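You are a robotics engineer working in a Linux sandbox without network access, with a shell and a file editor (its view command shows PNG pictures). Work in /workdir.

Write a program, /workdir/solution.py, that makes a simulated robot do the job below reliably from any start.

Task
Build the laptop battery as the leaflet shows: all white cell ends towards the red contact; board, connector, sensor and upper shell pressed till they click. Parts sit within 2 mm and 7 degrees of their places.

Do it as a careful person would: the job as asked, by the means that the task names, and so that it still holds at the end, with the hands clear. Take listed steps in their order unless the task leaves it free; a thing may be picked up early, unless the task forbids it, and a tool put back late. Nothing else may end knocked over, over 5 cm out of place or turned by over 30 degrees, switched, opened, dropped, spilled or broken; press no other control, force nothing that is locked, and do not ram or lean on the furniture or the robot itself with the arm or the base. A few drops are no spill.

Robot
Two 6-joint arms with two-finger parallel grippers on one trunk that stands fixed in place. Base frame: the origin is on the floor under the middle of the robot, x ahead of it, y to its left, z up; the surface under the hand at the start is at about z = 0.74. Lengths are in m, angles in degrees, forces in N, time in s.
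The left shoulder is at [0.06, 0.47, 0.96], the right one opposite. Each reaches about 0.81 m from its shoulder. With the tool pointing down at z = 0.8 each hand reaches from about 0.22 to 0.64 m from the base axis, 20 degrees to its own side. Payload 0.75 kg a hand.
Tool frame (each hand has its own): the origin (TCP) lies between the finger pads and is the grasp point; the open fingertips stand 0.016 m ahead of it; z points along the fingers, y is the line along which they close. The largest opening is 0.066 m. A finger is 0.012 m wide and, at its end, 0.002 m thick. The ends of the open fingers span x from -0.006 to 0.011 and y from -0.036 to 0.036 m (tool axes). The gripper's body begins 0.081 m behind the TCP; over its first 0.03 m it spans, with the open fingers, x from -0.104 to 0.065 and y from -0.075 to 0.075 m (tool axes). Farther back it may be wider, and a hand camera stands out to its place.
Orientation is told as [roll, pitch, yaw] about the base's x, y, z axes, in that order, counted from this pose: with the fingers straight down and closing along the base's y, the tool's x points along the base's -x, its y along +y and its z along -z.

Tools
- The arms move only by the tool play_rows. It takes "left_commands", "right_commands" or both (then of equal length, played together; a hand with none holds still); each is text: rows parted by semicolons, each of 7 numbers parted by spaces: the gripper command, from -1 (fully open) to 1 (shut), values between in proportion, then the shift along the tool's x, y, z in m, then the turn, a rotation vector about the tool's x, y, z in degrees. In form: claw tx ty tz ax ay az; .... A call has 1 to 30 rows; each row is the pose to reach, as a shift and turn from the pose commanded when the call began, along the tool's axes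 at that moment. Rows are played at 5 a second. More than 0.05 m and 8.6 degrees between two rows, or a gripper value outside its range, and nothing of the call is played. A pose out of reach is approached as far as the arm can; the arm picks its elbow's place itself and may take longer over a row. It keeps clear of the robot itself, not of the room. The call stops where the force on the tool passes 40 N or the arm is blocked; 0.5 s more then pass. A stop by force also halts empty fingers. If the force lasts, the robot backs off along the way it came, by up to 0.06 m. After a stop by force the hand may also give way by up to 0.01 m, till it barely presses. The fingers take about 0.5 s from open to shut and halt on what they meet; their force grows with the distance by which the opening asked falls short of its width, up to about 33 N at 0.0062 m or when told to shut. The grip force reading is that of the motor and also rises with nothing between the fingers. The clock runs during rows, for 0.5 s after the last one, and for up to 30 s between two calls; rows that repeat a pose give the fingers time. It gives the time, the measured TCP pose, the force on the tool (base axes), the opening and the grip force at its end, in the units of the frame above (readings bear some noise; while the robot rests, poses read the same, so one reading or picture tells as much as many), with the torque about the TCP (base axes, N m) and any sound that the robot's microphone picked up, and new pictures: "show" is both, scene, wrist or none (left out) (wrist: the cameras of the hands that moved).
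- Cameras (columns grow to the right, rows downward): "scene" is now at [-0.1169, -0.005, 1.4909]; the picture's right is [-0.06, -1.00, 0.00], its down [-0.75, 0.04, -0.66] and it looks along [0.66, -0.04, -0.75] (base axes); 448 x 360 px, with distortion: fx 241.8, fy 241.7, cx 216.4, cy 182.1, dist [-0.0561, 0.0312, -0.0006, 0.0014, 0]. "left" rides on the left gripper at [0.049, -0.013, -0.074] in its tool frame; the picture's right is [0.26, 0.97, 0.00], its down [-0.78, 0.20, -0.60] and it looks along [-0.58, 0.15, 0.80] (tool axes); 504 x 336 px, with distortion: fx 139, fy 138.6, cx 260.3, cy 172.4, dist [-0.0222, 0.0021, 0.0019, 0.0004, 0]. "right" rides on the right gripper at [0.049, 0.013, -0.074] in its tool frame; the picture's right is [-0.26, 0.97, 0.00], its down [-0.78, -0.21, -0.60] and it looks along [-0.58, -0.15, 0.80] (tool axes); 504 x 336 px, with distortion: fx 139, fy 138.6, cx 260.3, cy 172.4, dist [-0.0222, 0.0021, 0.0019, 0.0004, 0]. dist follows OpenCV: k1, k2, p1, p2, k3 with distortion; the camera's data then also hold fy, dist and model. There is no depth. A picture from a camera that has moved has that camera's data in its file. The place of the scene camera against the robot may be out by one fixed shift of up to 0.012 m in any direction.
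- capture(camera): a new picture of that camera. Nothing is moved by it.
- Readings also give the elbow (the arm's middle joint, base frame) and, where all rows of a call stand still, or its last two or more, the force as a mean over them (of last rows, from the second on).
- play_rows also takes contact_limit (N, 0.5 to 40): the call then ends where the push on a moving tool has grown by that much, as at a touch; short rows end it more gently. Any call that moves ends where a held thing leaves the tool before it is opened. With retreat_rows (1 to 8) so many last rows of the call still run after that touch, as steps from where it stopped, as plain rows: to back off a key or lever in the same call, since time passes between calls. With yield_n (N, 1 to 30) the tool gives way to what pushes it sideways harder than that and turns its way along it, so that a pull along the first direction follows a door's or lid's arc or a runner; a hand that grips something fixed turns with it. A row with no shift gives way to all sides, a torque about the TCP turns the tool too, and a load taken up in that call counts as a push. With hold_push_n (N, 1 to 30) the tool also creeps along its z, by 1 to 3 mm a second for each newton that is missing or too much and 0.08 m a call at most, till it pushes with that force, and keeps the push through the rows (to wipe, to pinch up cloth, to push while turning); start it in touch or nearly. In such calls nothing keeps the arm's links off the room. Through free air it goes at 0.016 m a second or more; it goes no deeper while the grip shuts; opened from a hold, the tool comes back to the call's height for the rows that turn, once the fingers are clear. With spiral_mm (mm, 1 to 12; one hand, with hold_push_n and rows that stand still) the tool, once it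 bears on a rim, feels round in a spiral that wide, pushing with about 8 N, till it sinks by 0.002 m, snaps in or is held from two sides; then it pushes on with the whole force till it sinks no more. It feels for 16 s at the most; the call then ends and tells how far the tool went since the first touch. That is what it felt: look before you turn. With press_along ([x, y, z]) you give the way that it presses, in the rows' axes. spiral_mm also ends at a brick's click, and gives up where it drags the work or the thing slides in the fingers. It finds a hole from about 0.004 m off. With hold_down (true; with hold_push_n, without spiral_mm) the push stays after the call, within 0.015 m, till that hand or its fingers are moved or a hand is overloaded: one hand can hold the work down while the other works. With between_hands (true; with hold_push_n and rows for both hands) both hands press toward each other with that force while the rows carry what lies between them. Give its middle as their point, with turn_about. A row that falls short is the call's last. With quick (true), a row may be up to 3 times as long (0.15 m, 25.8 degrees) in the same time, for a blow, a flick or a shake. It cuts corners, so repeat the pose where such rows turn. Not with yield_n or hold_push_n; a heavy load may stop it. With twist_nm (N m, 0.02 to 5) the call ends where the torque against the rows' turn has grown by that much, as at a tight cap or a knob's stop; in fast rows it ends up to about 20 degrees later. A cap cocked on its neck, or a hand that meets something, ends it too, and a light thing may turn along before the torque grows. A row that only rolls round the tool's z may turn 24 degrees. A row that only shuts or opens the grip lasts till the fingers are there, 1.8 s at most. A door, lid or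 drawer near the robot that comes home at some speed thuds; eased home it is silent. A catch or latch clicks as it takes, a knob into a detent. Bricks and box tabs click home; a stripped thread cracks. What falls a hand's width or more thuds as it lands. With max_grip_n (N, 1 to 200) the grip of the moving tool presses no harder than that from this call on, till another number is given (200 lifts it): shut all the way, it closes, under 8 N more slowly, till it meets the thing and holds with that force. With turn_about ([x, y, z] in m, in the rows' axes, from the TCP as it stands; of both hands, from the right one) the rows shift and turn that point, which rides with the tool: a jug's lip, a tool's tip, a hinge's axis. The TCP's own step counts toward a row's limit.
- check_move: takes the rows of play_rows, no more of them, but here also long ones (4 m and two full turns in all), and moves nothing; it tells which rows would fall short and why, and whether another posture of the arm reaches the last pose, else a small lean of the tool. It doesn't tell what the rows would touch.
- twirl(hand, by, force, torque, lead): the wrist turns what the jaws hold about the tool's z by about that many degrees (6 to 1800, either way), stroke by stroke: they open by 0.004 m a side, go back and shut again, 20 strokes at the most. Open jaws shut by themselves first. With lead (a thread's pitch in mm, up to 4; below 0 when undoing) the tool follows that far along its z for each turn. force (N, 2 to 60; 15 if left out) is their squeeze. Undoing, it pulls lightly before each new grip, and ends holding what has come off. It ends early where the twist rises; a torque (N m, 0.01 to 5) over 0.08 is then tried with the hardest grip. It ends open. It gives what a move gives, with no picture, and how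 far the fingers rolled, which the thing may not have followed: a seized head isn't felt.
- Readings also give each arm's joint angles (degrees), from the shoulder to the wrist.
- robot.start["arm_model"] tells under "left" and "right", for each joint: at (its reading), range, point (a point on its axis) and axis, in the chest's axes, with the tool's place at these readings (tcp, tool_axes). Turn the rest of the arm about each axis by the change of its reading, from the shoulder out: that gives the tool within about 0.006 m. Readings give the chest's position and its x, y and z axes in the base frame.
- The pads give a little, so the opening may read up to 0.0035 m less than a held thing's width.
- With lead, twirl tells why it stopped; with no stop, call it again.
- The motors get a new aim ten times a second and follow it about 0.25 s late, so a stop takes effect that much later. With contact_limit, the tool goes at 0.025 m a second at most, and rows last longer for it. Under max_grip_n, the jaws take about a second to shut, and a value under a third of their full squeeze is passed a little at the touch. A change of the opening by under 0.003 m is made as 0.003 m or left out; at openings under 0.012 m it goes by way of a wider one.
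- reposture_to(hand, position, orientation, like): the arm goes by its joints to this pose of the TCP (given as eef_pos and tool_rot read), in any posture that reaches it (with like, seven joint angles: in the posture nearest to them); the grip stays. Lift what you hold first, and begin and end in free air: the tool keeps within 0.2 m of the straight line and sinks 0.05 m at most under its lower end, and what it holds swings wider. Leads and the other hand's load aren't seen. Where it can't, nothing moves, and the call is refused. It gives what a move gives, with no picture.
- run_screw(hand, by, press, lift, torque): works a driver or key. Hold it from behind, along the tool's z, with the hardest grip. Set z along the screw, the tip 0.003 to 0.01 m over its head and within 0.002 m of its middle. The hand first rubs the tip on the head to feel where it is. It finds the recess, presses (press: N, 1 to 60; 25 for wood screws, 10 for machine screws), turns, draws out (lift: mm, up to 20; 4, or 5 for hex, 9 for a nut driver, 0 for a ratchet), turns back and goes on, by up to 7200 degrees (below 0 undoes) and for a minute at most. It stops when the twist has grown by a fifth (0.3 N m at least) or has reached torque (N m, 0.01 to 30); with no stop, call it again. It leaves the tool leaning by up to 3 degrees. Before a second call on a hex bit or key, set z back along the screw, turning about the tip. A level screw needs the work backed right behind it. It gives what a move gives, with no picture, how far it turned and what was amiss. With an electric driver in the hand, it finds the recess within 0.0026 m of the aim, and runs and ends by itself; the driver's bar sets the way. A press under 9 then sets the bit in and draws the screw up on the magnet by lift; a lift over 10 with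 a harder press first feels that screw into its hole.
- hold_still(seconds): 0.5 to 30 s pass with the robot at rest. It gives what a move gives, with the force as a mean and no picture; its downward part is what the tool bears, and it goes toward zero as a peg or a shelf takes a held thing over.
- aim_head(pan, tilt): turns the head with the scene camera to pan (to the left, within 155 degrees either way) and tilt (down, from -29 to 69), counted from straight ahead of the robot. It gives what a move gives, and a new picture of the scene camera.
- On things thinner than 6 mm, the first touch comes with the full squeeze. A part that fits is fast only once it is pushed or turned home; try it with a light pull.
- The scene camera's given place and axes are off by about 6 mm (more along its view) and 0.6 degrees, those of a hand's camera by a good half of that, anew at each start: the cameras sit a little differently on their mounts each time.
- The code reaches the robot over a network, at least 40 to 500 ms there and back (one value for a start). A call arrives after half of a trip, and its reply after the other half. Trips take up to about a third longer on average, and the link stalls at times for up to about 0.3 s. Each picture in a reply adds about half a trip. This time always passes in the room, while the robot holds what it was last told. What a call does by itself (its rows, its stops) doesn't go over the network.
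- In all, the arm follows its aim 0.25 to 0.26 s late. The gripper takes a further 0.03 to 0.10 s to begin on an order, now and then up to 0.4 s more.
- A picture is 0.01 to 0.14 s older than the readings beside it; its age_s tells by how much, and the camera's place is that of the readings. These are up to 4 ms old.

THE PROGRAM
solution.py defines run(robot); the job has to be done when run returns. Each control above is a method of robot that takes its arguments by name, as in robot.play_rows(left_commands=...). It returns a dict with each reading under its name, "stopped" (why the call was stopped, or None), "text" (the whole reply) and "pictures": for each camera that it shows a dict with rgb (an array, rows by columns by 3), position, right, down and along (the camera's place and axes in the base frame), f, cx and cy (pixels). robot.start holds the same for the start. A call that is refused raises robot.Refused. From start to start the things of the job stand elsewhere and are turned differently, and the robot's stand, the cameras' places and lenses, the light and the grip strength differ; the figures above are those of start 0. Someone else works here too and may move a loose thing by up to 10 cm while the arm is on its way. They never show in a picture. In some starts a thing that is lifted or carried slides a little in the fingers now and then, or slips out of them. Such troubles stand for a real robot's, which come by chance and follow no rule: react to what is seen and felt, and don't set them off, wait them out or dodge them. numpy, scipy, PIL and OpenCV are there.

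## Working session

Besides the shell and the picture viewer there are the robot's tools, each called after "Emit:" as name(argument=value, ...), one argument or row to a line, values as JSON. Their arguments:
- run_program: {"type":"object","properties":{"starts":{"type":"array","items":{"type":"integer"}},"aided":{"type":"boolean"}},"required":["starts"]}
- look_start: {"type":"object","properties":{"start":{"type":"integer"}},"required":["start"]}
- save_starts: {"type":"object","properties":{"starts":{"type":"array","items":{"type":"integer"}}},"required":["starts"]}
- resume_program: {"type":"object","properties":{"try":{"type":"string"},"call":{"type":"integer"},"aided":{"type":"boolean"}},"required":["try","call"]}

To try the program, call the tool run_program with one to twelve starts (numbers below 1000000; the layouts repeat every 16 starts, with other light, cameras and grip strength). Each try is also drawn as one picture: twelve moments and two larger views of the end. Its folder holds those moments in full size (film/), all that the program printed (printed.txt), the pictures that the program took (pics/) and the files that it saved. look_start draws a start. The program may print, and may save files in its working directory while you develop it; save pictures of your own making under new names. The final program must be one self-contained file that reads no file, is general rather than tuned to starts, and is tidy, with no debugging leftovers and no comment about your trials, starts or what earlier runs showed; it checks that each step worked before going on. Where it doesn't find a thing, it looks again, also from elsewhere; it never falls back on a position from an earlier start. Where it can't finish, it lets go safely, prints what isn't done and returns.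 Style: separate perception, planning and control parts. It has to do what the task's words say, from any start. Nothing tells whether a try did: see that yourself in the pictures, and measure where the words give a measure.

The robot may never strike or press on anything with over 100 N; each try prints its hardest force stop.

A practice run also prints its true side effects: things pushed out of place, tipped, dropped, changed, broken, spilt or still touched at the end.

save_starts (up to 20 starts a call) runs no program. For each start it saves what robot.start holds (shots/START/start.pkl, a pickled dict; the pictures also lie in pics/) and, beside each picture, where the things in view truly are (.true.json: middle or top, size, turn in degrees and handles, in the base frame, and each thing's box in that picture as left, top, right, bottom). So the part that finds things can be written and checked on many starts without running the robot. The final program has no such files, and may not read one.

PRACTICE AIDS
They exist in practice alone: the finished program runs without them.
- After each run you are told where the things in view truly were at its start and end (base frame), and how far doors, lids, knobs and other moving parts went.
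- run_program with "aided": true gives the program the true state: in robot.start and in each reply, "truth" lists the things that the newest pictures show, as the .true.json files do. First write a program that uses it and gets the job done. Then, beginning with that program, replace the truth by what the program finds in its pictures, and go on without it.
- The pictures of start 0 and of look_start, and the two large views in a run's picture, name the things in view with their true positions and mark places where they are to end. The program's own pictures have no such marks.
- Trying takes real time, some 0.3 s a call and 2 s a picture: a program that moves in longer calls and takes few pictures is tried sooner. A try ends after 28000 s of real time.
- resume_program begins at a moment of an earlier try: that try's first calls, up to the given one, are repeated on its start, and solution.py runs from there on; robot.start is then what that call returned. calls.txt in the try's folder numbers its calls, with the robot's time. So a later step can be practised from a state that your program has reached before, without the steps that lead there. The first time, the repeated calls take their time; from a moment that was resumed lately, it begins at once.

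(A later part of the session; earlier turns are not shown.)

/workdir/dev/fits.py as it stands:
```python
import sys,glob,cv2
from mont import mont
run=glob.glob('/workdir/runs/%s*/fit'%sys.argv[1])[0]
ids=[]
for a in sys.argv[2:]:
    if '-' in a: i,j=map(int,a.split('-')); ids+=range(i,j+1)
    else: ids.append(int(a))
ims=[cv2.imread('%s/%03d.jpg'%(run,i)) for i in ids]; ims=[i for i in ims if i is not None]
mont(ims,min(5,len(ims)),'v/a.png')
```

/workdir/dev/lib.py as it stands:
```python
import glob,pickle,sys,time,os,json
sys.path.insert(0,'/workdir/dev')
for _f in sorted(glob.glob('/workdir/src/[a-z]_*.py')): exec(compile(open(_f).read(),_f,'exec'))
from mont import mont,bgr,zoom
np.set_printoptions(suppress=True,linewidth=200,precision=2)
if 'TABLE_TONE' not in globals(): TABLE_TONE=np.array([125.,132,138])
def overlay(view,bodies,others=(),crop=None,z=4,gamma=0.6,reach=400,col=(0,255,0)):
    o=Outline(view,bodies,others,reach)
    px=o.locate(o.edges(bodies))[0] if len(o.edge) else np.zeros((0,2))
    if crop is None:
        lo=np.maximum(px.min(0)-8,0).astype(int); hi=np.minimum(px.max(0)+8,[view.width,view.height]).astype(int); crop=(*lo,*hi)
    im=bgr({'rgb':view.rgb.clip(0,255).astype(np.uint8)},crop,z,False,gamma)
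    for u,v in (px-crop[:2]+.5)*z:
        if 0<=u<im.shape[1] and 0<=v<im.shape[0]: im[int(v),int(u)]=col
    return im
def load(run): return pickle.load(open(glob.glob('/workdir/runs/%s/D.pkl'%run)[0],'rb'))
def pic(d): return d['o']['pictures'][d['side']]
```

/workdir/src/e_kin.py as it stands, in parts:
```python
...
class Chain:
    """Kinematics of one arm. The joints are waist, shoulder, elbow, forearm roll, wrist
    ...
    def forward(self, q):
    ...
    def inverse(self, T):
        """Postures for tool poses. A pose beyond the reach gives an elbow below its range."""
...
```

Emit:
run_program(
  starts=[0,8],
)

```text
start 0: the program ran to its end; ended at 224 s after 134 calls; force stops 0; side effects: none; picture: runs/010_start0/film.png
truly, at the start (base frame, m): minus contact middle [0.356, -0.234, 0.755], turned -92.0 degrees; bridge contact middle [0.354, -0.282, 0.755], turned -92.0 degrees; bridge contact middle [0.422, -0.237, 0.755], turned -92.0 degrees; plus contact middle [0.42, -0.285, 0.755], turned -92.0 degrees; battery cell middle [0.295, 0.164, 0.749], turned -115.0 degrees; battery cell middle [0.345, -0.05, 0.749], turned 151.0 degrees; battery cell middle [0.45, 0.186, 0.755], turned 93.0 degrees; battery cell middle [0.659, 0.077, 0.749], turned -94.0 degrees; battery cell middle [0.324, 0.027, 0.749], turned 70.0 degrees; battery cell middle [0.614, 0.176, 0.752], turned -45.0 degrees; control board middle [0.363, -0.311, 0.749], turned -174.0 degrees; connector middle [0.298, -0.125, 0.743], turned -122.0 degrees; heat sensor middle [0.658, -0.179, 0.743], turned 39.0 degrees; upper battery shell middle [0.581, -0.06, 0.747], turned -84.0 degrees; contact rest middle [0.447, -0.262, 0.745], turned -92.0 degrees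; wide red plug middle [0.45, -0.36, 0.744], turned -90.0 degrees
truly, at the end (base frame, m): minus contact middle [0.356, -0.236, 0.755], turned -92.0 degrees; bridge contact middle [0.354, -0.284, 0.755], turned -92.0 degrees; bridge contact middle [0.422, -0.238, 0.755], turned -92.0 degrees; plus contact middle [0.443, -0.146, 0.755], turned 91.0 degrees; battery cell middle [0.295, 0.164, 0.749], turned -115.0 degrees; battery cell middle [0.345, -0.05, 0.749], turned 151.0 degrees; battery cell middle [0.45, 0.186, 0.755], turned 93.0 degrees; battery cell middle [0.659, 0.077, 0.749], turned -94.0 degrees; battery cell middle [0.324, 0.027, 0.749], turned 70.0 degrees; battery cell middle [0.614, 0.176, 0.752], turned -45.0 degrees; control board middle [0.363, -0.312, 0.749], turned -174.0 degrees; connector middle [0.298, -0.125, 0.743], turned -122.0 degrees; upper battery shell middle [0.581, -0.06, 0.747], turned -84.0 degrees; lower battery shell middle [0.448, -0.04, 0.746], turned -90.0 degrees; contact rest middle [0.447, -0.263, 0.745], turned -92.0 degrees; wide red plug middle [0.45, -0.36, 0.744], turned -90.0 degrees
5.5 [ 0.76  2.87  9.21 -0.26 -0.13 -0.03] [2.6, 2.9, 11.4]
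[103]    z 3.5 [ 1.08  3.01  9.2  -0.36 -0.23 -0.03] [-0.6, -1.6, 11.4]
[104]  fit 23 shell right agr 0.47 len 4391 [-1.56 -0.35 -0.62 -0.55 -0.32  0.92 -0.29  0.03 -0.15] sd [0.2  0.2  0.43 0.4  0.62 0.16]
[104]  fit 24 held plus contact agr 0.19 len 210 [-0.01 -0.   -0.01 -0.23  0.26 -0.16] sd [0.33 0.13 0.57 0.81 1.37 0.41]
[104]    seen [ 0.36  3.22  9.46 -0.56  0.13 -0.05]
[113] peck (2, 0) False [ 1.86 -0.82 10.8   0.05  0.2   0.22]
[114]    z 9.5 [ 2.83  0.2  10.88 -0.27 -0.09  0.03] [-2.9, -2.3, 2.7]
[115]    z 7.5 [ 3.22  0.6   9.68 -0.27 -0.09  0.03] [-3.5, -3.3, 3.8]
[116]    z 5.5 [ 3.35  0.57  9.45 -0.17 -0.3   0.13] [-1.4, -1.3, 6.8]
[117]    z 3.5 [ 3.67  0.91  9.34 -0.28 -0.39  0.14] [1.5, 0.5, 9.8]
[118]  fit 25 shell right agr 0.38 len 3960 [-0.49  0.58  0.08 -0.27 -0.34 -0.28 -0.1  -0.23  0.  ] sd [0.22 0.23 0.46 0.42 0.64 0.17]
[118]  fit 26 held plus contact agr 0.18 len 211 [ 0.02  0.01  0.01 -0.19 -0.03 -0.02] sd [0.37 0.13 0.58 0.9  1.41 0.43]
[118]    seen [ 3.87  0.76  9.38 -0.28 -0.25  0.22]
[121] peck (0, 0) True [ 0.24 -0.03 11.59  0.01 -0.07  0.2 ]
[122]    z 9.5 [-0.74 -0.12  9.71 -0.11 -0.08 -0.38] [4.2, 1.9, 3.5]
[123]    z 7.5 [-1.23 -1.1   8.21  0.2   0.1  -0.39] [-9.5, -7.0, 1.5]
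[124]    z 5.5 [-0.51 -0.3   6.2  -0.   -0.1  -0.37] [-6.7, -5.0, 3.7]
[125]    z 3.5 [-0.15 -1.03  4.2   0.11 -0.   -0.27] [-8.3, -6.3, 2.7]
[126]  fit 27 shell right agr 0.47 len 4161 [ 1.97 -0.18  0.71  0.31  0.43 -0.52  0.31  0.05  0.12] sd [0.22 0.26 0.46 0.39 0.62 0.17]
[126]  fit 28 held plus contact agr 0.21 len 163 [ 0.02  0.03 -0.04  0.3  -0.13  0.16] sd [0.4  0.15 0.59 1.13 1.43 0.43]
[126]    seen [ 0.74 -0.87  4.03  0.21 -0.36 -0.35]
[128]    z 9.5 [-0.09 -0.22  9.61  0.01  0.16 -0.08] [-8.4, -6.8, 3.1]
[129]    z 7.5 [ 0.97  0.92  9.09 -0.29 -0.13  0.13] [4.9, 2.7, 5.2]
[130]    z 5.5 [ 1.    0.87  8.96 -0.2  -0.33  0.03] [-4.5, -4.5, 8.4]
[131]    z 3.5 [ 1.51  1.16  8.8  -0.51 -0.22 -0.16] [4.7, 1.8, 13.6]
[132]    z 1.5 [ 1.93  1.2   9.1  -0.61 -0.32 -0.16] [-5.1, -4.8, 15.1]
[133]    z 0 [ 2.36  1.37  8.97 -0.52 -0.52 -0.06] [-10.4, -8.2, 16.3]
[135]  fit 29 shell right agr 0.44 len 3988 [-1.27  0.4  -0.25 -0.37 -0.29  0.26 -0.43 -0.06 -0.13] sd [0.29 0.26 0.48 0.52 0.69 0.18]
[135]  fit 30 locate plus contact agr 0.33 len 163 [-0.28 -2.35  0.37  1.77 -0.   -0.85] sd [0.7  0.31 1.61 1.74 1.84 0.73]
[135] final [-0.2  -2.8   0.67 -0.09 -1.93 -0.89]
[135] real 317 cpu 18

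start 8: the program ran to its end; ended at 187 s after 129 calls; force stops 0; side effects: none; picture: runs/010_start8/film.png
truly, at the start (base frame, m): minus contact middle [0.424, -0.251, 0.755], turned -87.0 degrees; bridge contact middle [0.427, -0.299, 0.755], turned -87.0 degrees; bridge contact middle [0.49, -0.248, 0.755], turned -87.0 degrees; plus contact middle [0.492, -0.296, 0.755], turned -87.0 degrees; battery cell middle [0.335, 0.21, 0.755], turned 6.0 degrees; battery cell middle [0.311, -0.014, 0.749], turned 157.0 degrees; battery cell middle [0.465, 0.104, 0.749], turned -180.0 degrees; battery cell middle [0.338, 0.116, 0.754], turned 70.0 degrees; battery cell middle [0.287, 0.07, 0.749], turned 110.0 degrees; battery cell middle [0.623, 0.219, 0.749], turned 1.0 degrees; control board middle [0.31, -0.278, 0.743], turned 168.0 degrees; connector middle [0.328, -0.145, 0.743], turned -117.0 degrees; heat sensor middle [0.619, -0.171, 0.743], turned -116.0 degrees; upper battery shell middle [0.566, -0.02, 0.747], turned 90.0 degrees; cell rest middle [0.448, 0.17, 0.745], turned -90.0 degrees; lower battery shell middle [0.448, -0.04, 0.746], turned -90.0 degrees
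truly, at the end (base frame, m): minus contact middle [0.424, -0.251, 0.755], turned -87.0 degrees; bridge contact middle [0.444, -0.076, 0.753], turned -142.0 degrees; bridge contact middle [0.49, -0.248, 0.755], turned -87.0 degrees; plus contact middle [0.492, -0.295, 0.755], turned -87.0 degrees; battery cell middle [0.335, 0.21, 0.755], turned 6.0 degrees; battery cell middle [0.311, -0.014, 0.749], turned 157.0 degrees; battery cell middle [0.465, 0.104, 0.749], turned -180.0 degrees; battery cell middle [0.338, 0.116, 0.754], turned 70.0 degrees; battery cell middle [0.287, 0.07, 0.749], turned 110.0 degrees; battery cell middle [0.623, 0.219, 0.749], turned 1.0 degrees; control board middle [0.31, -0.278, 0.743], turned 168.0 degrees; connector middle [0.328, -0.145, 0.743], turned -117.0 degrees; upper battery shell middle [0.566, -0.02, 0.747], turned 90.0 degrees; lower battery shell middle [0.448, -0.04, 0.746], turned -90.0 degrees; contact rest middle [0.517, -0.27, 0.745], turned -87.0 degrees; cell rest middle [0.448, 0.17, 0.745], turned -90.0 degrees
[ 1.9   3.27 10.21 -0.14 -0.31 -0.15] [3.7, 4.6, 10.2]
[93]    z 3.5 [ 2.45  3.77 10.44 -0.23 -0.41 -0.25] [-9.0, -9.3, 12.1]
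[94]  fit 23 shell right agr 0.41 len 5814 [-1.37  0.44  0.39  0.15 -0.47 -0.06 -0.43 -0.19 -0.04] sd [0.17 0.27 0.2  0.3  0.55 0.14]
[94]  fit 24 held bridge contact agr 0.32 len 165 [ 0.04  0.01  0.03 -0.02 -0.06 -0.08] sd [0.48 0.16 0.64 1.2  1.7  0.59]
[94]    seen [ 1.92  3.69 10.22 -0.09 -0.43 -0.16]
[103] peck (2, 0) False [ 2.56  0.16 11.77 -0.07 -0.11  0.14]
[104]    z 9.5 [ 2.19 -0.3  10.42  0.02  0.09  0.15] [-7.9, -9.2, 7.3]
[105]    z 7.5 [ 2.44  0.01 10.34 -0.07 -0.    0.03] [-3.8, -4.6, 9.2]
[106]    z 5.5 [ 2.95  0.73 10.09 -0.26 -0.2   0.01] [-2.3, -1.9, 10.7]
[107]    z 3.5 [ 3.5   1.24 10.01 -0.36 -0.3   0.  ] [1.4, 1.0, 13.3]
[108]  fit 25 shell right agr 0.40 len 5647 [-0.95  1.31 -0.23  0.34  0.09  0.39 -0.59 -0.61 -0.  ] sd [0.16 0.26 0.21 0.29 0.55 0.15]
[108]  fit 26 held bridge contact agr 0.38 len 164 [-0.23 -0.05 -0.14  0.07 -0.2  -0.09] sd [0.4  0.16 0.63 1.23 1.52 0.58]
[108]    seen [ 2.88  0.73 10.1  -0.2  -0.46  0.02]
[116] peck (0, 0) True [-0.2  -0.23 10.9   0.09  0.11 -0.05]
[117]    z 9.5 [-0.48 -0.64  9.    0.08  0.11  0.02] [2.2, 2.2, 3.0]
[118]    z 7.5 [ 0.9  -0.74  5.95 -0.13  0.22 -0.  ] [-7.6, -7.4, 2.8]
[119]    z 5.5 [-0.51 -1.02  3.05  0.26  0.34  0.  ] [-5.0, -5.1, 2.8]
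[120]    z 3.5 [ 0.17 -0.94  2.66  0.04 -0.06 -0.05] [7.7, 9.2, -5.4]
[121]  fit 27 shell right agr 0.42 len 6035 [ 1.68 -1.3  -0.36  0.09 -0.32 -0.11  0.62  0.78 -0.01] sd [0.1  0.19 0.16 0.23 0.48 0.11]
[121]  fit 28 held bridge contact agr 0.38 len 147 [-0.09 -0.02 -0.07 -0.03  0.01  0.11] sd [0.46 0.16 0.63 1.24 1.68 0.58]
[121]    seen [ 0.85 -0.26  3.24  0.13 -0.02 -0.12]
[123]    z 9.5 [-0.26  1.12 10.88  0.13 -0.13  0.15] [-8.3, -9.3, 3.3]
[124]    z 7.5 [ 0.23  1.41 10.79 -0.08 -0.24  0.23] [2.1, 2.6, 7.3]
[125]    z 5.5 [ 0.58  1.92 10.62 -0.17 -0.34  0.22] [0.7, 1.0, 9.4]
[126]    z 3.5 [ 1.03  2.33 10.64 -0.27 -0.44  0.21] [-5.2, -6.3, 13.3]
[127]    z 1.5 [ 1.88  3.16 10.51 -0.57 -0.74  0.18] [-0.7, -0.2, 13.6]
[128]    z 0 [ 2.23  3.57 10.53 -0.67 -0.84  0.17] [-1.9, -0.9, 15.5]
[130]  fit 29 shell right agr 0.39 len 5500 [-0.79  1.56 -0.78  0.07 -0.65  0.1  -0.49 -0.37  0.04] sd [0.22 0.27 0.22 0.31 0.58 0.14]
[130]  fit 30 locate bridge contact agr 0.19 len 201 [ 1.53  3.1  -0.38 -2.07 -0.45  3.36] sd [0.6  0.41 1.41 1.7  1.63 1.24]
[130] final [ 1.96  2.87 -2.1  -0.46  2.19  3.19]
[130] real 281 cpu 22
```

```bash
cd /workdir && cat runs/010_start0/printed.txt | cut -c1-170; head -70 runs/010_start8/printed.txt | cut -c1-170; dev/py dev/fits.py 010_start0 0-13 27-30
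```

```text
[13]  fit 0 mount right agr 0.60 len 3977 [-2.    3.83  1.52  0.48 -0.45  0.05] sd [0.14 0.08 0.09 0.06 0.09 0.03]
[13]  fit 1 shell right agr 0.34 len 4157 [ 0.35  0.1  -0.17 -0.46 -0.75 -1.34 -0.1   0.03 -0.04] sd [0.03 0.03 0.06 0.21 0.21 0.18]
[13]  fit 2 shell right agr 0.46 len 6256 [ 0.73  1.31  0.45 -0.24 -0.67  0.12  0.28  0.06  0.07] sd [0.05 0.05 0.06 0.08 0.23 0.06]
[13]  fit 3 shell right agr 0.45 len 3994 [ 0.24  0.38  0.08 -0.41 -0.41 -0.65 -0.05 -0.18 -0.  ] sd [0.14 0.18 0.23 0.38 0.36 0.2 ]
[13]  fit 4 shell right agr 0.36 len 4463 [-0.62 -0.15 -0.28 -0.19 -1.24  0.38 -0.02  0.12  0.01] sd [0.12 0.12 0.15 0.34 0.42 0.14]
[13]  fit 5 shell right agr 0.35 len 3377 [ 0.04 -0.13 -0.97 -0.15 -0.58 -0.3  -0.14  0.16 -0.03] sd [0.42 0.36 0.35 0.59 0.56 0.2 ]
[13] calib right [ 0.49  0.24  0.16 -2.24  0.47 -2.1   1.54  3.97  1.72  0.46  0.12 -0.34  0.12 -0.08 -0.13 -0.07  0.   -0.51 -0.04 -0.16 -0.07]
[13] grasp [   0.      0.      2.    127.28 -127.28    0.  ] 0.2088707356357906 [0.27 0.28]
[15]  fit 6 locate plus contact agr 0.38 len 113 [-1.4   0.74  0.3  -0.13  0.25 -0.11] sd [0.5  0.32 1.82 1.76 1.6  0.63]
[16]  fit 7 locate plus contact agr 0.31 len 392 [-0.04 -0.73  0.54 -4.69  0.31 -0.46] sd [0.32 0.12 0.97 0.26 1.05 0.37]
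[20] at grasp miss [1.2  0.44 0.39]
[21] gap 2.9 force 33.3 miss [ 1.83 -0.1   0.37]
[22]  fit 8 held plus contact agr 0.10 len 208 [ 0.14  0.22  0.19 -0.64  0.52 -0.59] sd [0.35 0.14 0.8  0.94 1.61 0.5 ]
[22] gap 2.9
[24]  fit 9 shell right agr 0.45 len 3880 [ 0.29  0.02 -0.32  0.05 -0.39 -0.23  0.12 -0.28  0.  ] sd [0.19 0.16 0.36 0.45 0.58 0.14]
[24]  fit 10 held plus contact agr 0.16 len 207 [ 0.02 -0.07 -0.04  0.4   0.19 -0.08] sd [0.33 0.13 0.57 0.88 1.54 0.41]
[25]  fit 11 shell right agr 0.47 len 4226 [ 0.36  0.02  0.38 -0.4   0.18  0.09  0.   -0.19  0.  ] sd [0.25 0.26 0.44 0.33 0.55 0.17]
[25]  fit 12 held plus contact agr 0.09 len 208 [ 0.06  0.01 -0.09 -0.54  0.13  0.01] sd [0.35 0.12 0.58 0.79 1.41 0.42]
[33] peck (0, 0) True [ 0.2  -0.22 11.88  0.   -0.03 -0.18]
[34]    z 9.5 [-0.71  0.54  9.85  0.21 -0.24  0.22] [-6.6, -5.1, 2.4]
[35]    z 7.5 [-0.61 -0.45  7.48  0.22  0.06  0.12] [-7.6, -7.0, 2.6]
[36]    z 5.5 [-0.12  0.2   5.38  0.12 -0.04  0.13] [-4.9, -4.9, 2.8]
[37]    z 3.5 [ 0.29 -0.08  3.58  0.02 -0.04  0.14] [0.7, -0.5, 2.9]
[38]  fit 13 shell right agr 0.46 len 4264 [-0.17  0.86  0.15 -0.06 -0.01  0.11 -0.16 -0.32 -0.07] sd [0.17 0.2  0.4  0.33 0.56 0.14]
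[38]  fit 14 held plus contact agr 0.25 len 156 [ 0.04  0.01 -0.07  0.12 -0.37  0.11] sd [0.39 0.15 0.59 1.15 1.4  0.43]
[38]    seen [ 0.14 -0.57  3.28  0.38 -0.17  0.02]
[47] peck (0, 1) False [-1.18  0.79 11.03  0.15  0.04 -0.01]
[48]    z 9.5 [ 1.53  1.47  9.64 -0.26 -0.04 -0.19] [-2.2, -2.3, 2.7]
[49]    z 7.5 [ 1.74  1.71  8.83 -0.36 -0.14 -0.19] [4.9, 3.6, 7.9]
[50]    z 5.5 [ 1.89  1.77  8.84 -0.57 -0.23 -0.18] [-0.8, 0.2, 9.7]
[51]    z 3.5 [ 2.08  1.9   8.93 -0.57 -0.33 -0.18] [-7.4, -5.6, 9.3]
[52]  fit 15 shell right agr 0.46 len 4154 [-0.7   0.65 -0.74 -0.01 -0.39  0.43 -0.16 -0.   -0.03] sd [0.23 0.23 0.47 0.43 0.64 0.18]
[52]  fit 16 held plus contact agr 0.19 len 211 [-0.03 -0.04 -0.02  0.05 -0.06 -0.14] sd [0.37 0.13 0.58 0.88 1.43 0.41]
[52]    seen [ 1.86  1.86  9.28 -0.55 -0.35 -0.1 ]
[61] peck (0, -1) False [ 0.48 -0.27 11.05 -0.15 -0.17  0.08]
[62]    z 9.5 [ 0.99 -0.96  9.18 -0.13  0.12 -0.01] [-10.0, -7.8, 2.8]
[63]    z 7.5 [ 0.47 -0.66  6.77 -0.24 -0.08  0.01] [2.0, 1.8, 4.6]
[64]    z 5.5 [-1.01 -1.9   4.    0.08  0.3   0.01] [-8.8, -7.3, 2.2]
[65]    z 3.5 [ 0.22 -0.71  2.78 -0.13  0.11  0.02] [-6.0, -4.7, 2.6]
[66]  fit 17 shell right agr 0.46 len 4234 [ 0.73  0.13  0.35  0.18  0.3  -0.42  0.11  0.08  0.04] sd [0.17 0.21 0.42 0.36 0.59 0.15]
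[66]  fit 18 held plus contact agr 0.27 len 154 [-0.02  0.02 -0.05  0.19  0.01  0.15] sd [0.41 0.15 0.6  1.16 1.45 0.44]
[66]    seen [ 0.63 -0.66  2.68 -0.19 -0.12 -0.06]
[75] peck (1, 0) False [-0.16  0.78 11.68 -0.1   0.2   0.39]
[76]    z 9.5 [ 0.25  0.8  10.55  0.09  0.09  0.09] [-8.3, -5.4, 2.1]
[77]    z 7.5 [ 0.68  1.28  9.34 -0.12 -0.11  0.  ] [1.5, 1.6, 4.1]
[78]    z 5.5 [ 0.79  1.43  9.24 -0.22 -0.2   0.01] [-3.2, -1.5, 8.8]
[79]    z 3.5 [ 3.06  3.28  9.23 -0.44 -0.29  0.  ] [-10.6, -9.0, 9.7]
[80]  fit 19 shell right agr 0.40 len 4169 [-1.17  0.32 -0.11 -0.1  -0.45 -0.22 -0.23 -0.03  0.04] sd [0.21 0.21 0.44 0.4  0.63 0.17]
[80]  fit 20 held plus contact agr 0.19 len 211 [ 0.01 -0.04 -0.01 -0.01  0.14 -0.13] sd [0.37 0.13 0.58 0.83 1.44 0.4 ]
[80]    seen [ 2.72  3.41  9.24 -0.5  -0.36  0.17]
[85] peck (-1, 0) True [-0.98  0.02 11.06  0.02 -0.09  0.35]
[86]    z 9.5 [-1.41 -0.31  9.96  0.12  0.    0.15] [-9.2, -7.8, 4.1]
[87]    z 7.5 [-1.48 -1.2   5.78  0.33  0.29  0.06] [-7.1, -4.9, 3.9]
[88]    z 5.5 [-1.16 -0.96  5.78  0.22  0.19 -0.14] [10.4, 9.4, -4.5]
[89]    z 3.5 [-1.18 -0.6   1.57  0.12  0.08 -0.22] [2.3, 1.6, 3.2]
[90]  fit 21 shell right agr 0.46 len 4357 [ 3.22 -0.42  0.6   0.53  0.57 -1.33  0.48  0.19  0.22] sd [0.17 0.22 0.41 0.35 0.59 0.14]
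[90]  fit 22 held plus contact agr 0.26 len 153 [ 0.04  0.02 -0.05  0.18 -0.21  0.18] sd [0.4  0.15 0.59 1.15 1.41 0.42]
[90]    seen [-0.05 -0.5   1.16  0.28 -0.19 -0.15]
[99] peck (0, 2) False [ 0.27  2.63 10.61 -0.14 -0.03  0.26]
[100]    z 9.5 [-0.2   2.07  9.3   0.05  0.05 -0.04] [-3.9, -3.5, 4.0]
[101]    z 7.5 [ 0.24  2.33  9.01 -0.15 -0.04 -0.03] [4.3, 5.0, 10.9]
[102]    z 5.5 [ 0.76  2.87  9.21 -0.26 -0.13 -0.03] [2.6, 2.9, 11.4]
[103]    z 3.5 [ 1.08  3.01  9.2  -0.36 -0.23 -0.03] [-0.6, -1.6, 11.4]
[104]  fit 23 shell right agr 0.47 len 4391 [-1.56 -0.35 -0.62 -0.55 -0.32  0.92 -0.29  0.03 -0.15] sd [0.2  0.2  0.43 0.4  0.62 0.16]
[104]  fit 24 held plus contact agr 0.19 len 210 [-0.01 -0.   -0.01 -0.23  0.26 -0.16] sd [0.33 0.13 0.57 0.81 1.37 0.41]
[104]    seen [ 0.36  3.22  9.46 -0.56  0.13 -0.05]
[113] peck (2, 0) False [ 1.86 -0.82 10.8   0.05  0.2   0.22]
[114]    z 9.5 [ 2.83  0.2  10.88 -0.27 -0.09  0.03] [-2.9, -2.3, 2.7]
[115]    z 7.5 [ 3.22  0.6   9.68 -0.27 -0.09  0.03] [-3.5, -3.3, 3.8]
[116]    z 5.5 [ 3.35  0.57  9.45 -0.17 -0.3   0.13] [-1.4, -1.3, 6.8]
[117]    z 3.5 [ 3.67  0.91  9.34 -0.28 -0.39  0.14] [1.5, 0.5, 9.8]
[118]  fit 25 shell right agr 0.38 len 3960 [-0.49  0.58  0.08 -0.27 -0.34 -0.28 -0.1  -0.23  0.  ] sd [0.22 0.23 0.46 0.42 0.64 0.17]
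[118]  fit 26 held plus contact agr 0.18 len 211 [ 0.02  0.01  0.01 -0.19 -0.03 -0.02] sd [0.37 0.13 0.58 0.9  1.41 0.43]
[118]    seen [ 3.87  0.76  9.38 -0.28 -0.25  0.22]
[121] peck (0, 0) True [ 0.24 -0.03 11.59  0.01 -0.07  0.2 ]
[122]    z 9.5 [-0.74 -0.12  9.71 -0.11 -0.08 -0.38] [4.2, 1.9, 3.5]
[123]    z 7.5 [-1.23 -1.1   8.21  0.2   0.1  -0.39] [-9.5, -7.0, 1.5]
[124]    z 5.5 [-0.51 -0.3   6.2  -0.   -0.1  -0.37] [-6.7, -5.0, 3.7]
[125]    z 3.5 [-0.15 -1.03  4.2   0.11 -0.   -0.27] [-8.3, -6.3, 2.7]
[126]  fit 27 shell right agr 0.47 len 4161 [ 1.97 -0.18  0.71  0.31  0.43 -0.52  0.31  0.05  0.12] sd [0.22 0.26 0.46 0.39 0.62 0.17]
[126]  fit 28 held plus contact agr 0.21 len 163 [ 0.02  0.03 -0.04  0.3  -0.13  0.16] sd [0.4  0.15 0.59 1.13 1.43 0.43]
[126]    seen [ 0.74 -0.87  4.03  0.21 -0.36 -0.35]
[128]    z 9.5 [-0.09 -0.22  9.61  0.01  0.16 -0.08] [-8.4, -6.8, 3.1]
[129]    z 7.5 [ 0.97  0.92  9.09 -0.29 -0.13  0.13] [4.9, 2.7, 5.2]
[130]    z 5.5 [ 1.    0.87  8.96 -0.2  -0.33  0.03] [-4.5, -4.5, 8.4]
[131]    z 3.5 [ 1.51  1.16  8.8  -0.51 -0.22 -0.16] [4.7, 1.8, 13.6]
[132]    z 1.5 [ 1.93  1.2   9.1  -0.61 -0.32 -0.16] [-5.1, -4.8, 15.1]
[133]    z 0 [ 2.36  1.37  8.97 -0.52 -0.52 -0.06] [-10.4, -8.2, 16.3]
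[135]  fit 29 shell right agr 0.44 len 3988 [-1.27  0.4  -0.25 -0.37 -0.29  0.26 -0.43 -0.06 -0.13] sd [0.29 0.26 0.48 0.52 0.69 0.18]
[135]  fit 30 locate plus contact agr 0.33 len 163 [-0.28 -2.35  0.37  1.77 -0.   -0.85] sd [0.7  0.31 1.61 1.74 1.84 0.73]
[135] final [-0.2  -2.8   0.67 -0.09 -1.93 -0.89]
[135] real 317 cpu 18
[13]  fit 0 mount right agr 0.59 len 3768 [ 4.04  0.52 -1.83  0.56  0.03  0.17] sd [0.16 0.1  0.12 0.07 0.09 0.03]
[13]  fit 1 shell right agr 0.39 len 4645 [-0.28 -0.15 -0.19  2.16 -0.03  0.42 -0.    0.2  -0.09] sd [0.03 0.03 0.06 0.16 0.2  0.15]
[13]  fit 2 shell right agr 0.48 len 6371 [-0.12  0.8   0.68  1.48 -0.77  1.63  0.27  0.04  0.07] sd [0.05 0.05 0.07 0.09 0.23 0.08]
[13]  fit 3 shell right agr 0.38 len 3559 [-0.17  0.55  0.39 -1.21 -0.28 -1.28 -0.22 -0.14  0.06] sd [0.16 0.18 0.22 0.46 0.35 0.22]
[13]  fit 4 shell right agr 0.39 len 4676 [-0.41 -0.51 -0.61  0.15 -0.94  0.37  0.    0.01  0.06] sd [0.16 0.14 0.13 0.33 0.5  0.18]
[13]  fit 5 shell right agr 0.35 len 3116 [-0.21 -1.02  0.04  0.7  -1.02 -0.52 -0.05  0.03 -0.04] sd [0.49 0.42 0.38 0.57 0.64 0.24]
[13] calib right [-1.49  0.11 -0.26  5.27 -1.84  0.18 -6.81 -4.06  1.92  0.22  0.08  0.32  0.09 -0.03 -0.18 -0.08 -0.5  -0.01  0.18 -0.27 -0.13]
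[13] grasp [   0.      0.      2.    127.28 -127.28    0.  ] 0.18822165618886533 [0.36 0.38]
[15]  fit 6 locate bridge contact agr 0.41 len 227 [-0.38 -0.22  1.94  0.24  0.09  0.55] sd [0.85 0.33 2.16 1.63 1.8  0.69]
[16]  fit 7 locate bridge contact agr 0.40 len 515 [-0.62  0.22  1.48  0.72  0.8  -0.33] sd [0.52 0.21 1.2  1.17 1.18 0.43]
[22] at grasp miss [0.47 0.4  0.45]
[23] gap 3.0 force 27.8 miss [1.03 0.7  0.78]
[24]  fit 8 held bridge contact agr 0.21 len 162 [ 0.19  0.55  0.76 -0.47  0.78  0.87] sd [0.53 0.22 0.9  1.57 2.11 0.8 ]
[24] gap 3.0
[26]  fit 9 shell right agr 0.47 len 5594 [ 0.4  -0.05 -0.12  0.85 -0.6  -0.13  0.05 -0.13  0.  ] sd [0.14 0.17 0.13 0.23 0.44 0.1 ]
[26]  fit 10 held bridge contact agr 0.31 len 164 [ 0.02 -0.19 -0.33 -0.37  0.38 -0.37] sd [0.5  0.16 0.64 1.15 1.73 0.59]
[27]  fit 11 shell right agr 0.45 len 6075 [ 0.35 -1.35  1.15  1.05  0.01 -0.09  0.03 -0.03  0.01] sd [0.23 0.31 0.24 0.26 0.47 0.17]
[27]  fit 12 held bridge contact agr 0.29 len 164 [-0.08 -0.05 -0.07  0.02  0.09  0.01] sd [0.48 0.17 0.64 1.24 1.7  0.6 ]
[33] peck (0, 0) True [ 0.25 -0.06 11.58 -0.09  0.06 -0.04]
[34]    z 9.5 [-0.85 -0.74 10.42  0.   -0.01 -0.17] [-7.3, -7.6, 4.1]
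[35]    z 7.5 [ 0.26  0.98 10.36  0.01 -0.11 -0.14] [-10.7, -10.5, 5.3]
[36]    z 5.5 [ 1.22  1.71 10.13 -0.3  -0.42 -0.08] [7.0, 7.6, 9.9]
[37]    z 3.5 [ 1.55  2.   10.12 -0.4  -0.42 -0.09] [1.7, 2.7, 12.0]
[38]  fit 13 shell right agr 0.40 len 5824 [-0.7   0.9  -0.11 -0.02 -0.27 -0.18 -0.09 -0.33 -0.  ] sd [0.17 0.26 0.21 0.29 0.53 0.14]
[38]  fit 14 held bridge contact agr 0.32 len 164 [-0.01 -0.06 -0.07  0.   -0.16  0.06] sd [0.47 0.16 0.64 1.23 1.69 0.59]
[38]    seen [ 1.37  1.91 10.22 -0.2  -0.53 -0.12]
[47] peck (0, 1) False [-0.09 -0.74 10.04  0.36  0.29  0.15]
[48]    z 9.5 [ 0.96  1.49 10.61 -0.22 -0.11 -0.  ] [11.4, 11.3, -4.9]
[49]    z 7.5 [ 1.41  2.19 10.33 -0.31 -0.2  -0.11] [-4.3, -4.6, 8.6]
[50]    z 5.5 [ 1.44  2.33 10.26 -0.32 -0.3  -0.02] [-6.8, -8.3, 9.9]
[51]    z 3.5 [ 1.54  2.53 10.26 -0.33 -0.31  0.09] [-8.0, -9.6, 12.5]
[52]  fit 15 shell right agr 0.42 len 5802 [ 0.76  0.73  0.07 -0.07 -0.12  0.53  0.44 -0.21 -0.04] sd [0.17 0.26 0.2  0.29 0.54 0.14]
[52]  fit 16 held bridge contact agr 0.33 len 165 [-0.05 -0.03  0.02  0.25 -0.22  0.11] sd [0.48 0.16 0.64 1.22 1.7  0.59]
[52]    seen [ 1.89  2.41 10.23 -0.05 -0.65 -0.12]
[54] peck (0, -1) True [ 0.29 -0.91 12.12 -0.17 -0.23 -0.25]
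[55]    z 9.5 [ 0.15 -1.45 10.47 -0.12 -0.04  0.25] [-9.5, -10.8, 3.6]
[56]    z 7.5 [ 0.11 -1.35  7.08  0.08 -0.02  0.14] [-9.7, -9.4, 3.4]
[57]    z 5.5 [ 0.17 -1.58  5.36  0.17  0.09  0.15] [-9.1, -11.6, 2.8]
[58]    z 3.5 [ 0.32 -0.69  3.29 -0.13 -0.1   0.09] [-0.9, -2.9, 2.2]
[59]  fit 17 shell right agr 0.41 len 6101 [ 1.52 -0.81  0.51  0.23  0.24 -0.36  0.2   0.26  0.04] sd [0.12 0.23 0.19 0.26 0.51 0.13]
[59]  fit 18 held bridge contact agr 0.35 len 149 [-0.04 -0.04 -0.04 -0.18 -0.13  0.06] sd [0.47 0.16 0.64 1.25 1.68 0.58]
[59]    seen [ 0.61 -0.29  2.98  0.08  0.06  0.1 ]
[68] peck (1, 0) False [ 1.84  0.   11.43 -0.11  0.08 -0.12]
[69]    z 9.5 [ 1.83  0.38 10.23 -0.13 -0.22 -0.05] [-6.4, -6.7, 4.4]
[70]    z 7.5 [ 1.86  0.37 10.02 -0.23 -0.22  0.03] [6.9, 7.7, 9.0]
[71]    z 5.5 [ 2.93  1.46 10.33 -0.22 -0.22 -0.03] [-11.7, -13.0, 6.1]
[72]    z 3.5 [ 3.08  1.59 10.2  -0.51 -0.5  -0.29] [5.1, 7.1, 11.9]
[73]  fit 19 shell right agr 0.40 len 5742 [-2.16  0.17 -0.11  0.16 -0.52  0.16 -0.99 -0.27 -0.01] sd [0.13 0.21 0.17 0.26 0.51 0.12]
[73]  fit 20 held bridge contact agr 0.34 len 165 [-0.05 -0.01  0.03  0.2  -0.08  0.  ] sd [0.48 0.16 0.64 1.22 1.7  0.59]
[73]    seen [ 1.95  1.63 10.22 -0.43 -0.85 -0.24]
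[80] peck (-1, 0) True [-0.84  0.25 11.69  0.07 -0.22 -0.28]
[81]    z 9.5 [-0.68 -0.31 10.65 -0.16 -0.13 -0.01] [1.0, 2.1, 5.2]
[82]    z 7.5 [-0.26 -0.36  7.01  0.11  0.08  0.11] [-10.0, -11.9, 2.2]
[83]    z 5.5 [ 0.17 -0.08  7.    0.02  0.08  0.11] [10.0, 11.7, -4.6]
[84]    z 3.5 [-0.58 -1.26  3.96 -0.1   0.2   0.05] [-1.6, -1.5, 3.1]
[85]  fit 21 shell right agr 0.40 len 6066 [ 2.82 -1.8   0.06  0.7   0.36 -0.15  1.06  0.9   0.01] sd [0.12 0.22 0.19 0.25 0.5  0.12]
[85]  fit 22 held bridge contact agr 0.36 len 150 [-0.03 -0.01 -0.02 -0.06 -0.05  0.01] sd [0.46 0.16 0.63 1.25 1.68 0.58]
[85]    seen [ 0.51 -0.5   3.66  0.02  0.18  0.07]
[89] peck (0, 2) True [ 0.21  1.75 11.45 -0.25  0.18  0.14]
[90]    z 9.5 [ 1.43  2.85 10.38 -0.25  0.08  0.16] [-11.5, -11.9, 3.4]
[91]    z 7.5 [ 1.65  3.02 10.35 -0.15 -0.12  0.06] [-0.8, 0.0, 7.9]
[92]    z 5.5 [ 1.9   3.27 10.21 -0.14 -0.31 -0.15] [3.7, 4.6, 10.2]
[93]    z 3.5 [ 2.45  3.77 10.44 -0.23 -0.41 -0.25] [-9.0, -9.3, 12.1]
[94]  fit 23 shell right agr 0.41 len 5814 [-1.37  0.44  0.39  0.15 -0.47 -0.06 -0.43 -0.19 -0.04] sd [0.17 0.27 0.2  0.3  0.55 0.14]
[94]  fit 24 held bridge contact agr 0.32 len 165 [ 0.04  0.01  0.03 -0.02 -0.06 -0.08] sd [0.48 0.16 0.64 1.2  1.7  0.59]
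[94]    seen [ 1.92  3.69 10.22 -0.09 -0.43 -0.16]
[103] peck (2, 0) False [ 2.56  0.16 11.77 -0.07 -0.11  0.14]
[104]    z 9.5 [ 2.19 -0.3  10.42  0.02  0.09  0.15] [-7.9, -9.2, 7.3]
[105]    z 7.5 [ 2.44  0.01 10.34 -0.07 -0.    0.03] [-3.8, -4.6, 9.2]
[106]    z 5.5 [ 2.95  0.73 10.09 -0.26 -0.2   0.01] [-2.3, -1.9, 10.7]
```

View /workdir/v/a.png

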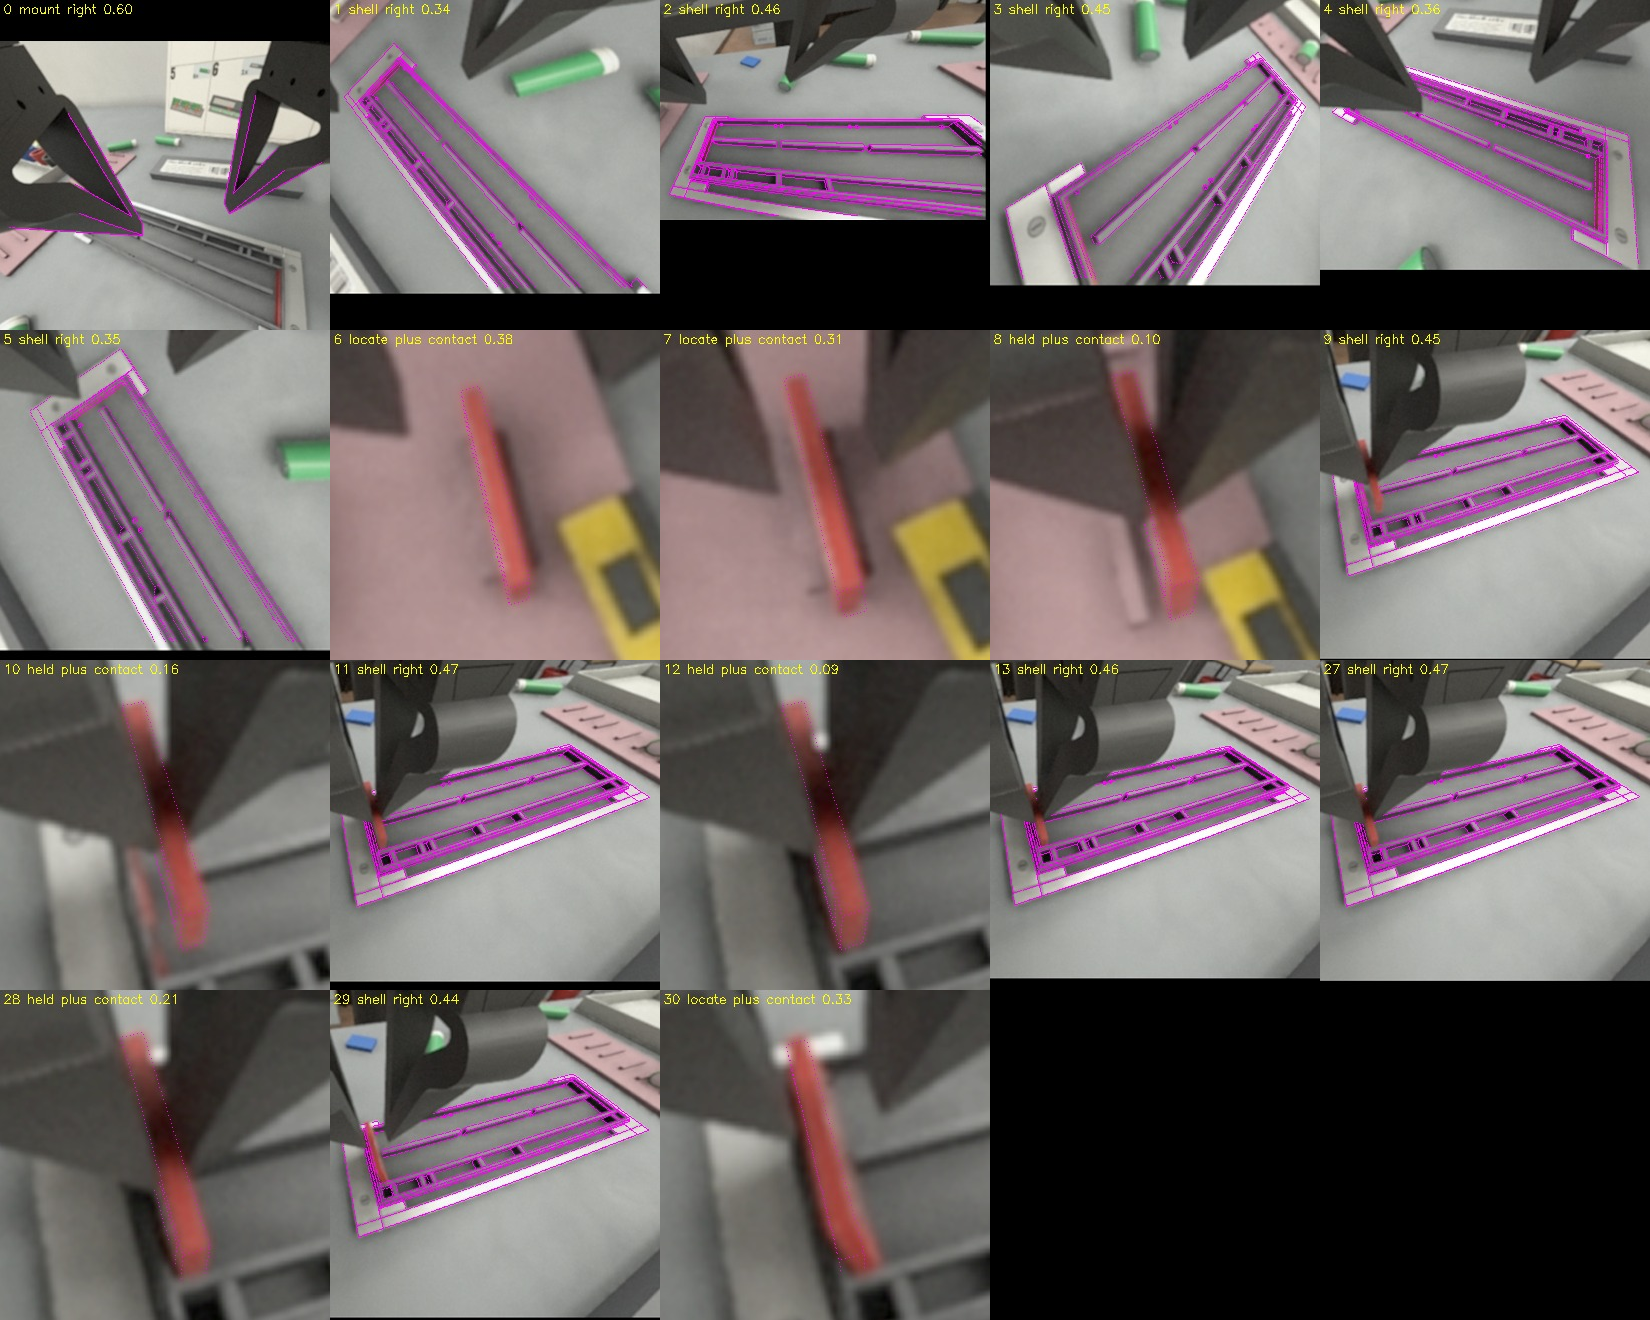

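```bash
cd /workdir && cat > dev/t.py <<'E'
from lib import *
for st in (1,6,8):
  for side in ('left','right'):
    ch=Chain([60,470 if side=='left' else -470,960]); L=[];Tq=[];Q=[]
    for d in load('008_start%d'%st):
        if d['side']!=side or d['o']['stopped']: continue
        q=ch.inverse(d['T']); T=ch.forward(q)
        J=np.array([np.r_[(ch.forward(q+.01*e)[:3,3]-T[:3,3])/1000,Rotation.from_matrix(ch.forward(q+.01*e)[:3,:3]@T[:3,:3].T).as_rotvec()] for e in np.eye(6)])/np.radians(.01)
        Tq.append(J@np.r_[d['o'][side+'_wrist_force'],d['o'][side+'_wrist_torque']]); L.append(ch.inverse(d['aim'])-q); Q.append(q)
    L,Tq,Q=map(np.array,(L,Tq,Q)); out=[]
    for j in range(6):
        s=np.radians(Q); A=np.c_[-Tq[:,j],np.ones(len(L)),np.sin(s[:,1]),np.sin(s[:,1]+s[:,2]),np.sin(s[:,0]),np.cos(s[:,0])]
        x=np.linalg.lstsq(A,L[:,j],rcond=None)[0]; out.append('%5.0f(%.2f;%.2f)'%(57.3/x[0],np.std(L[:,j]-A@x),Tq[:,j].std()))
    print(st,side,len(L),*out)
E
dev/py dev/t.py
```

```text
1 left 34   584(0.12;0.54)   346(0.33;1.43)   786(0.18;1.51)  -513(0.20;0.18)  1220(0.21;1.08)   -98(0.20;0.05)
1 right 38  1114(0.09;0.48)   701(0.27;1.47)   667(0.41;1.46)  -446(0.11;0.14) -12033(0.31;0.96)   213(0.20;0.05)
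6 left 37   524(0.12;0.49)  1029(0.26;1.41)   454(0.43;1.35)   -76(0.19;0.19)  -410(0.34;0.82)  -124(0.27;0.04)
6 right 38   753(0.09;0.45)   237(0.50;1.59)   565(0.31;1.69)  -599(0.17;0.17) -2068(0.25;1.33)    37(0.20;0.06)
8 left 30   778(0.08;0.50)   392(0.43;1.59) -4654(0.57;2.15)   180(0.24;0.17)  2043(0.35;1.59)   -21(0.25;0.05)
8 right 53   701(0.11;0.43)   160(0.44;1.34) -2752(0.32;1.50)   -74(0.21;0.12)   946(0.27;1.30)    57(0.25;0.04)
```

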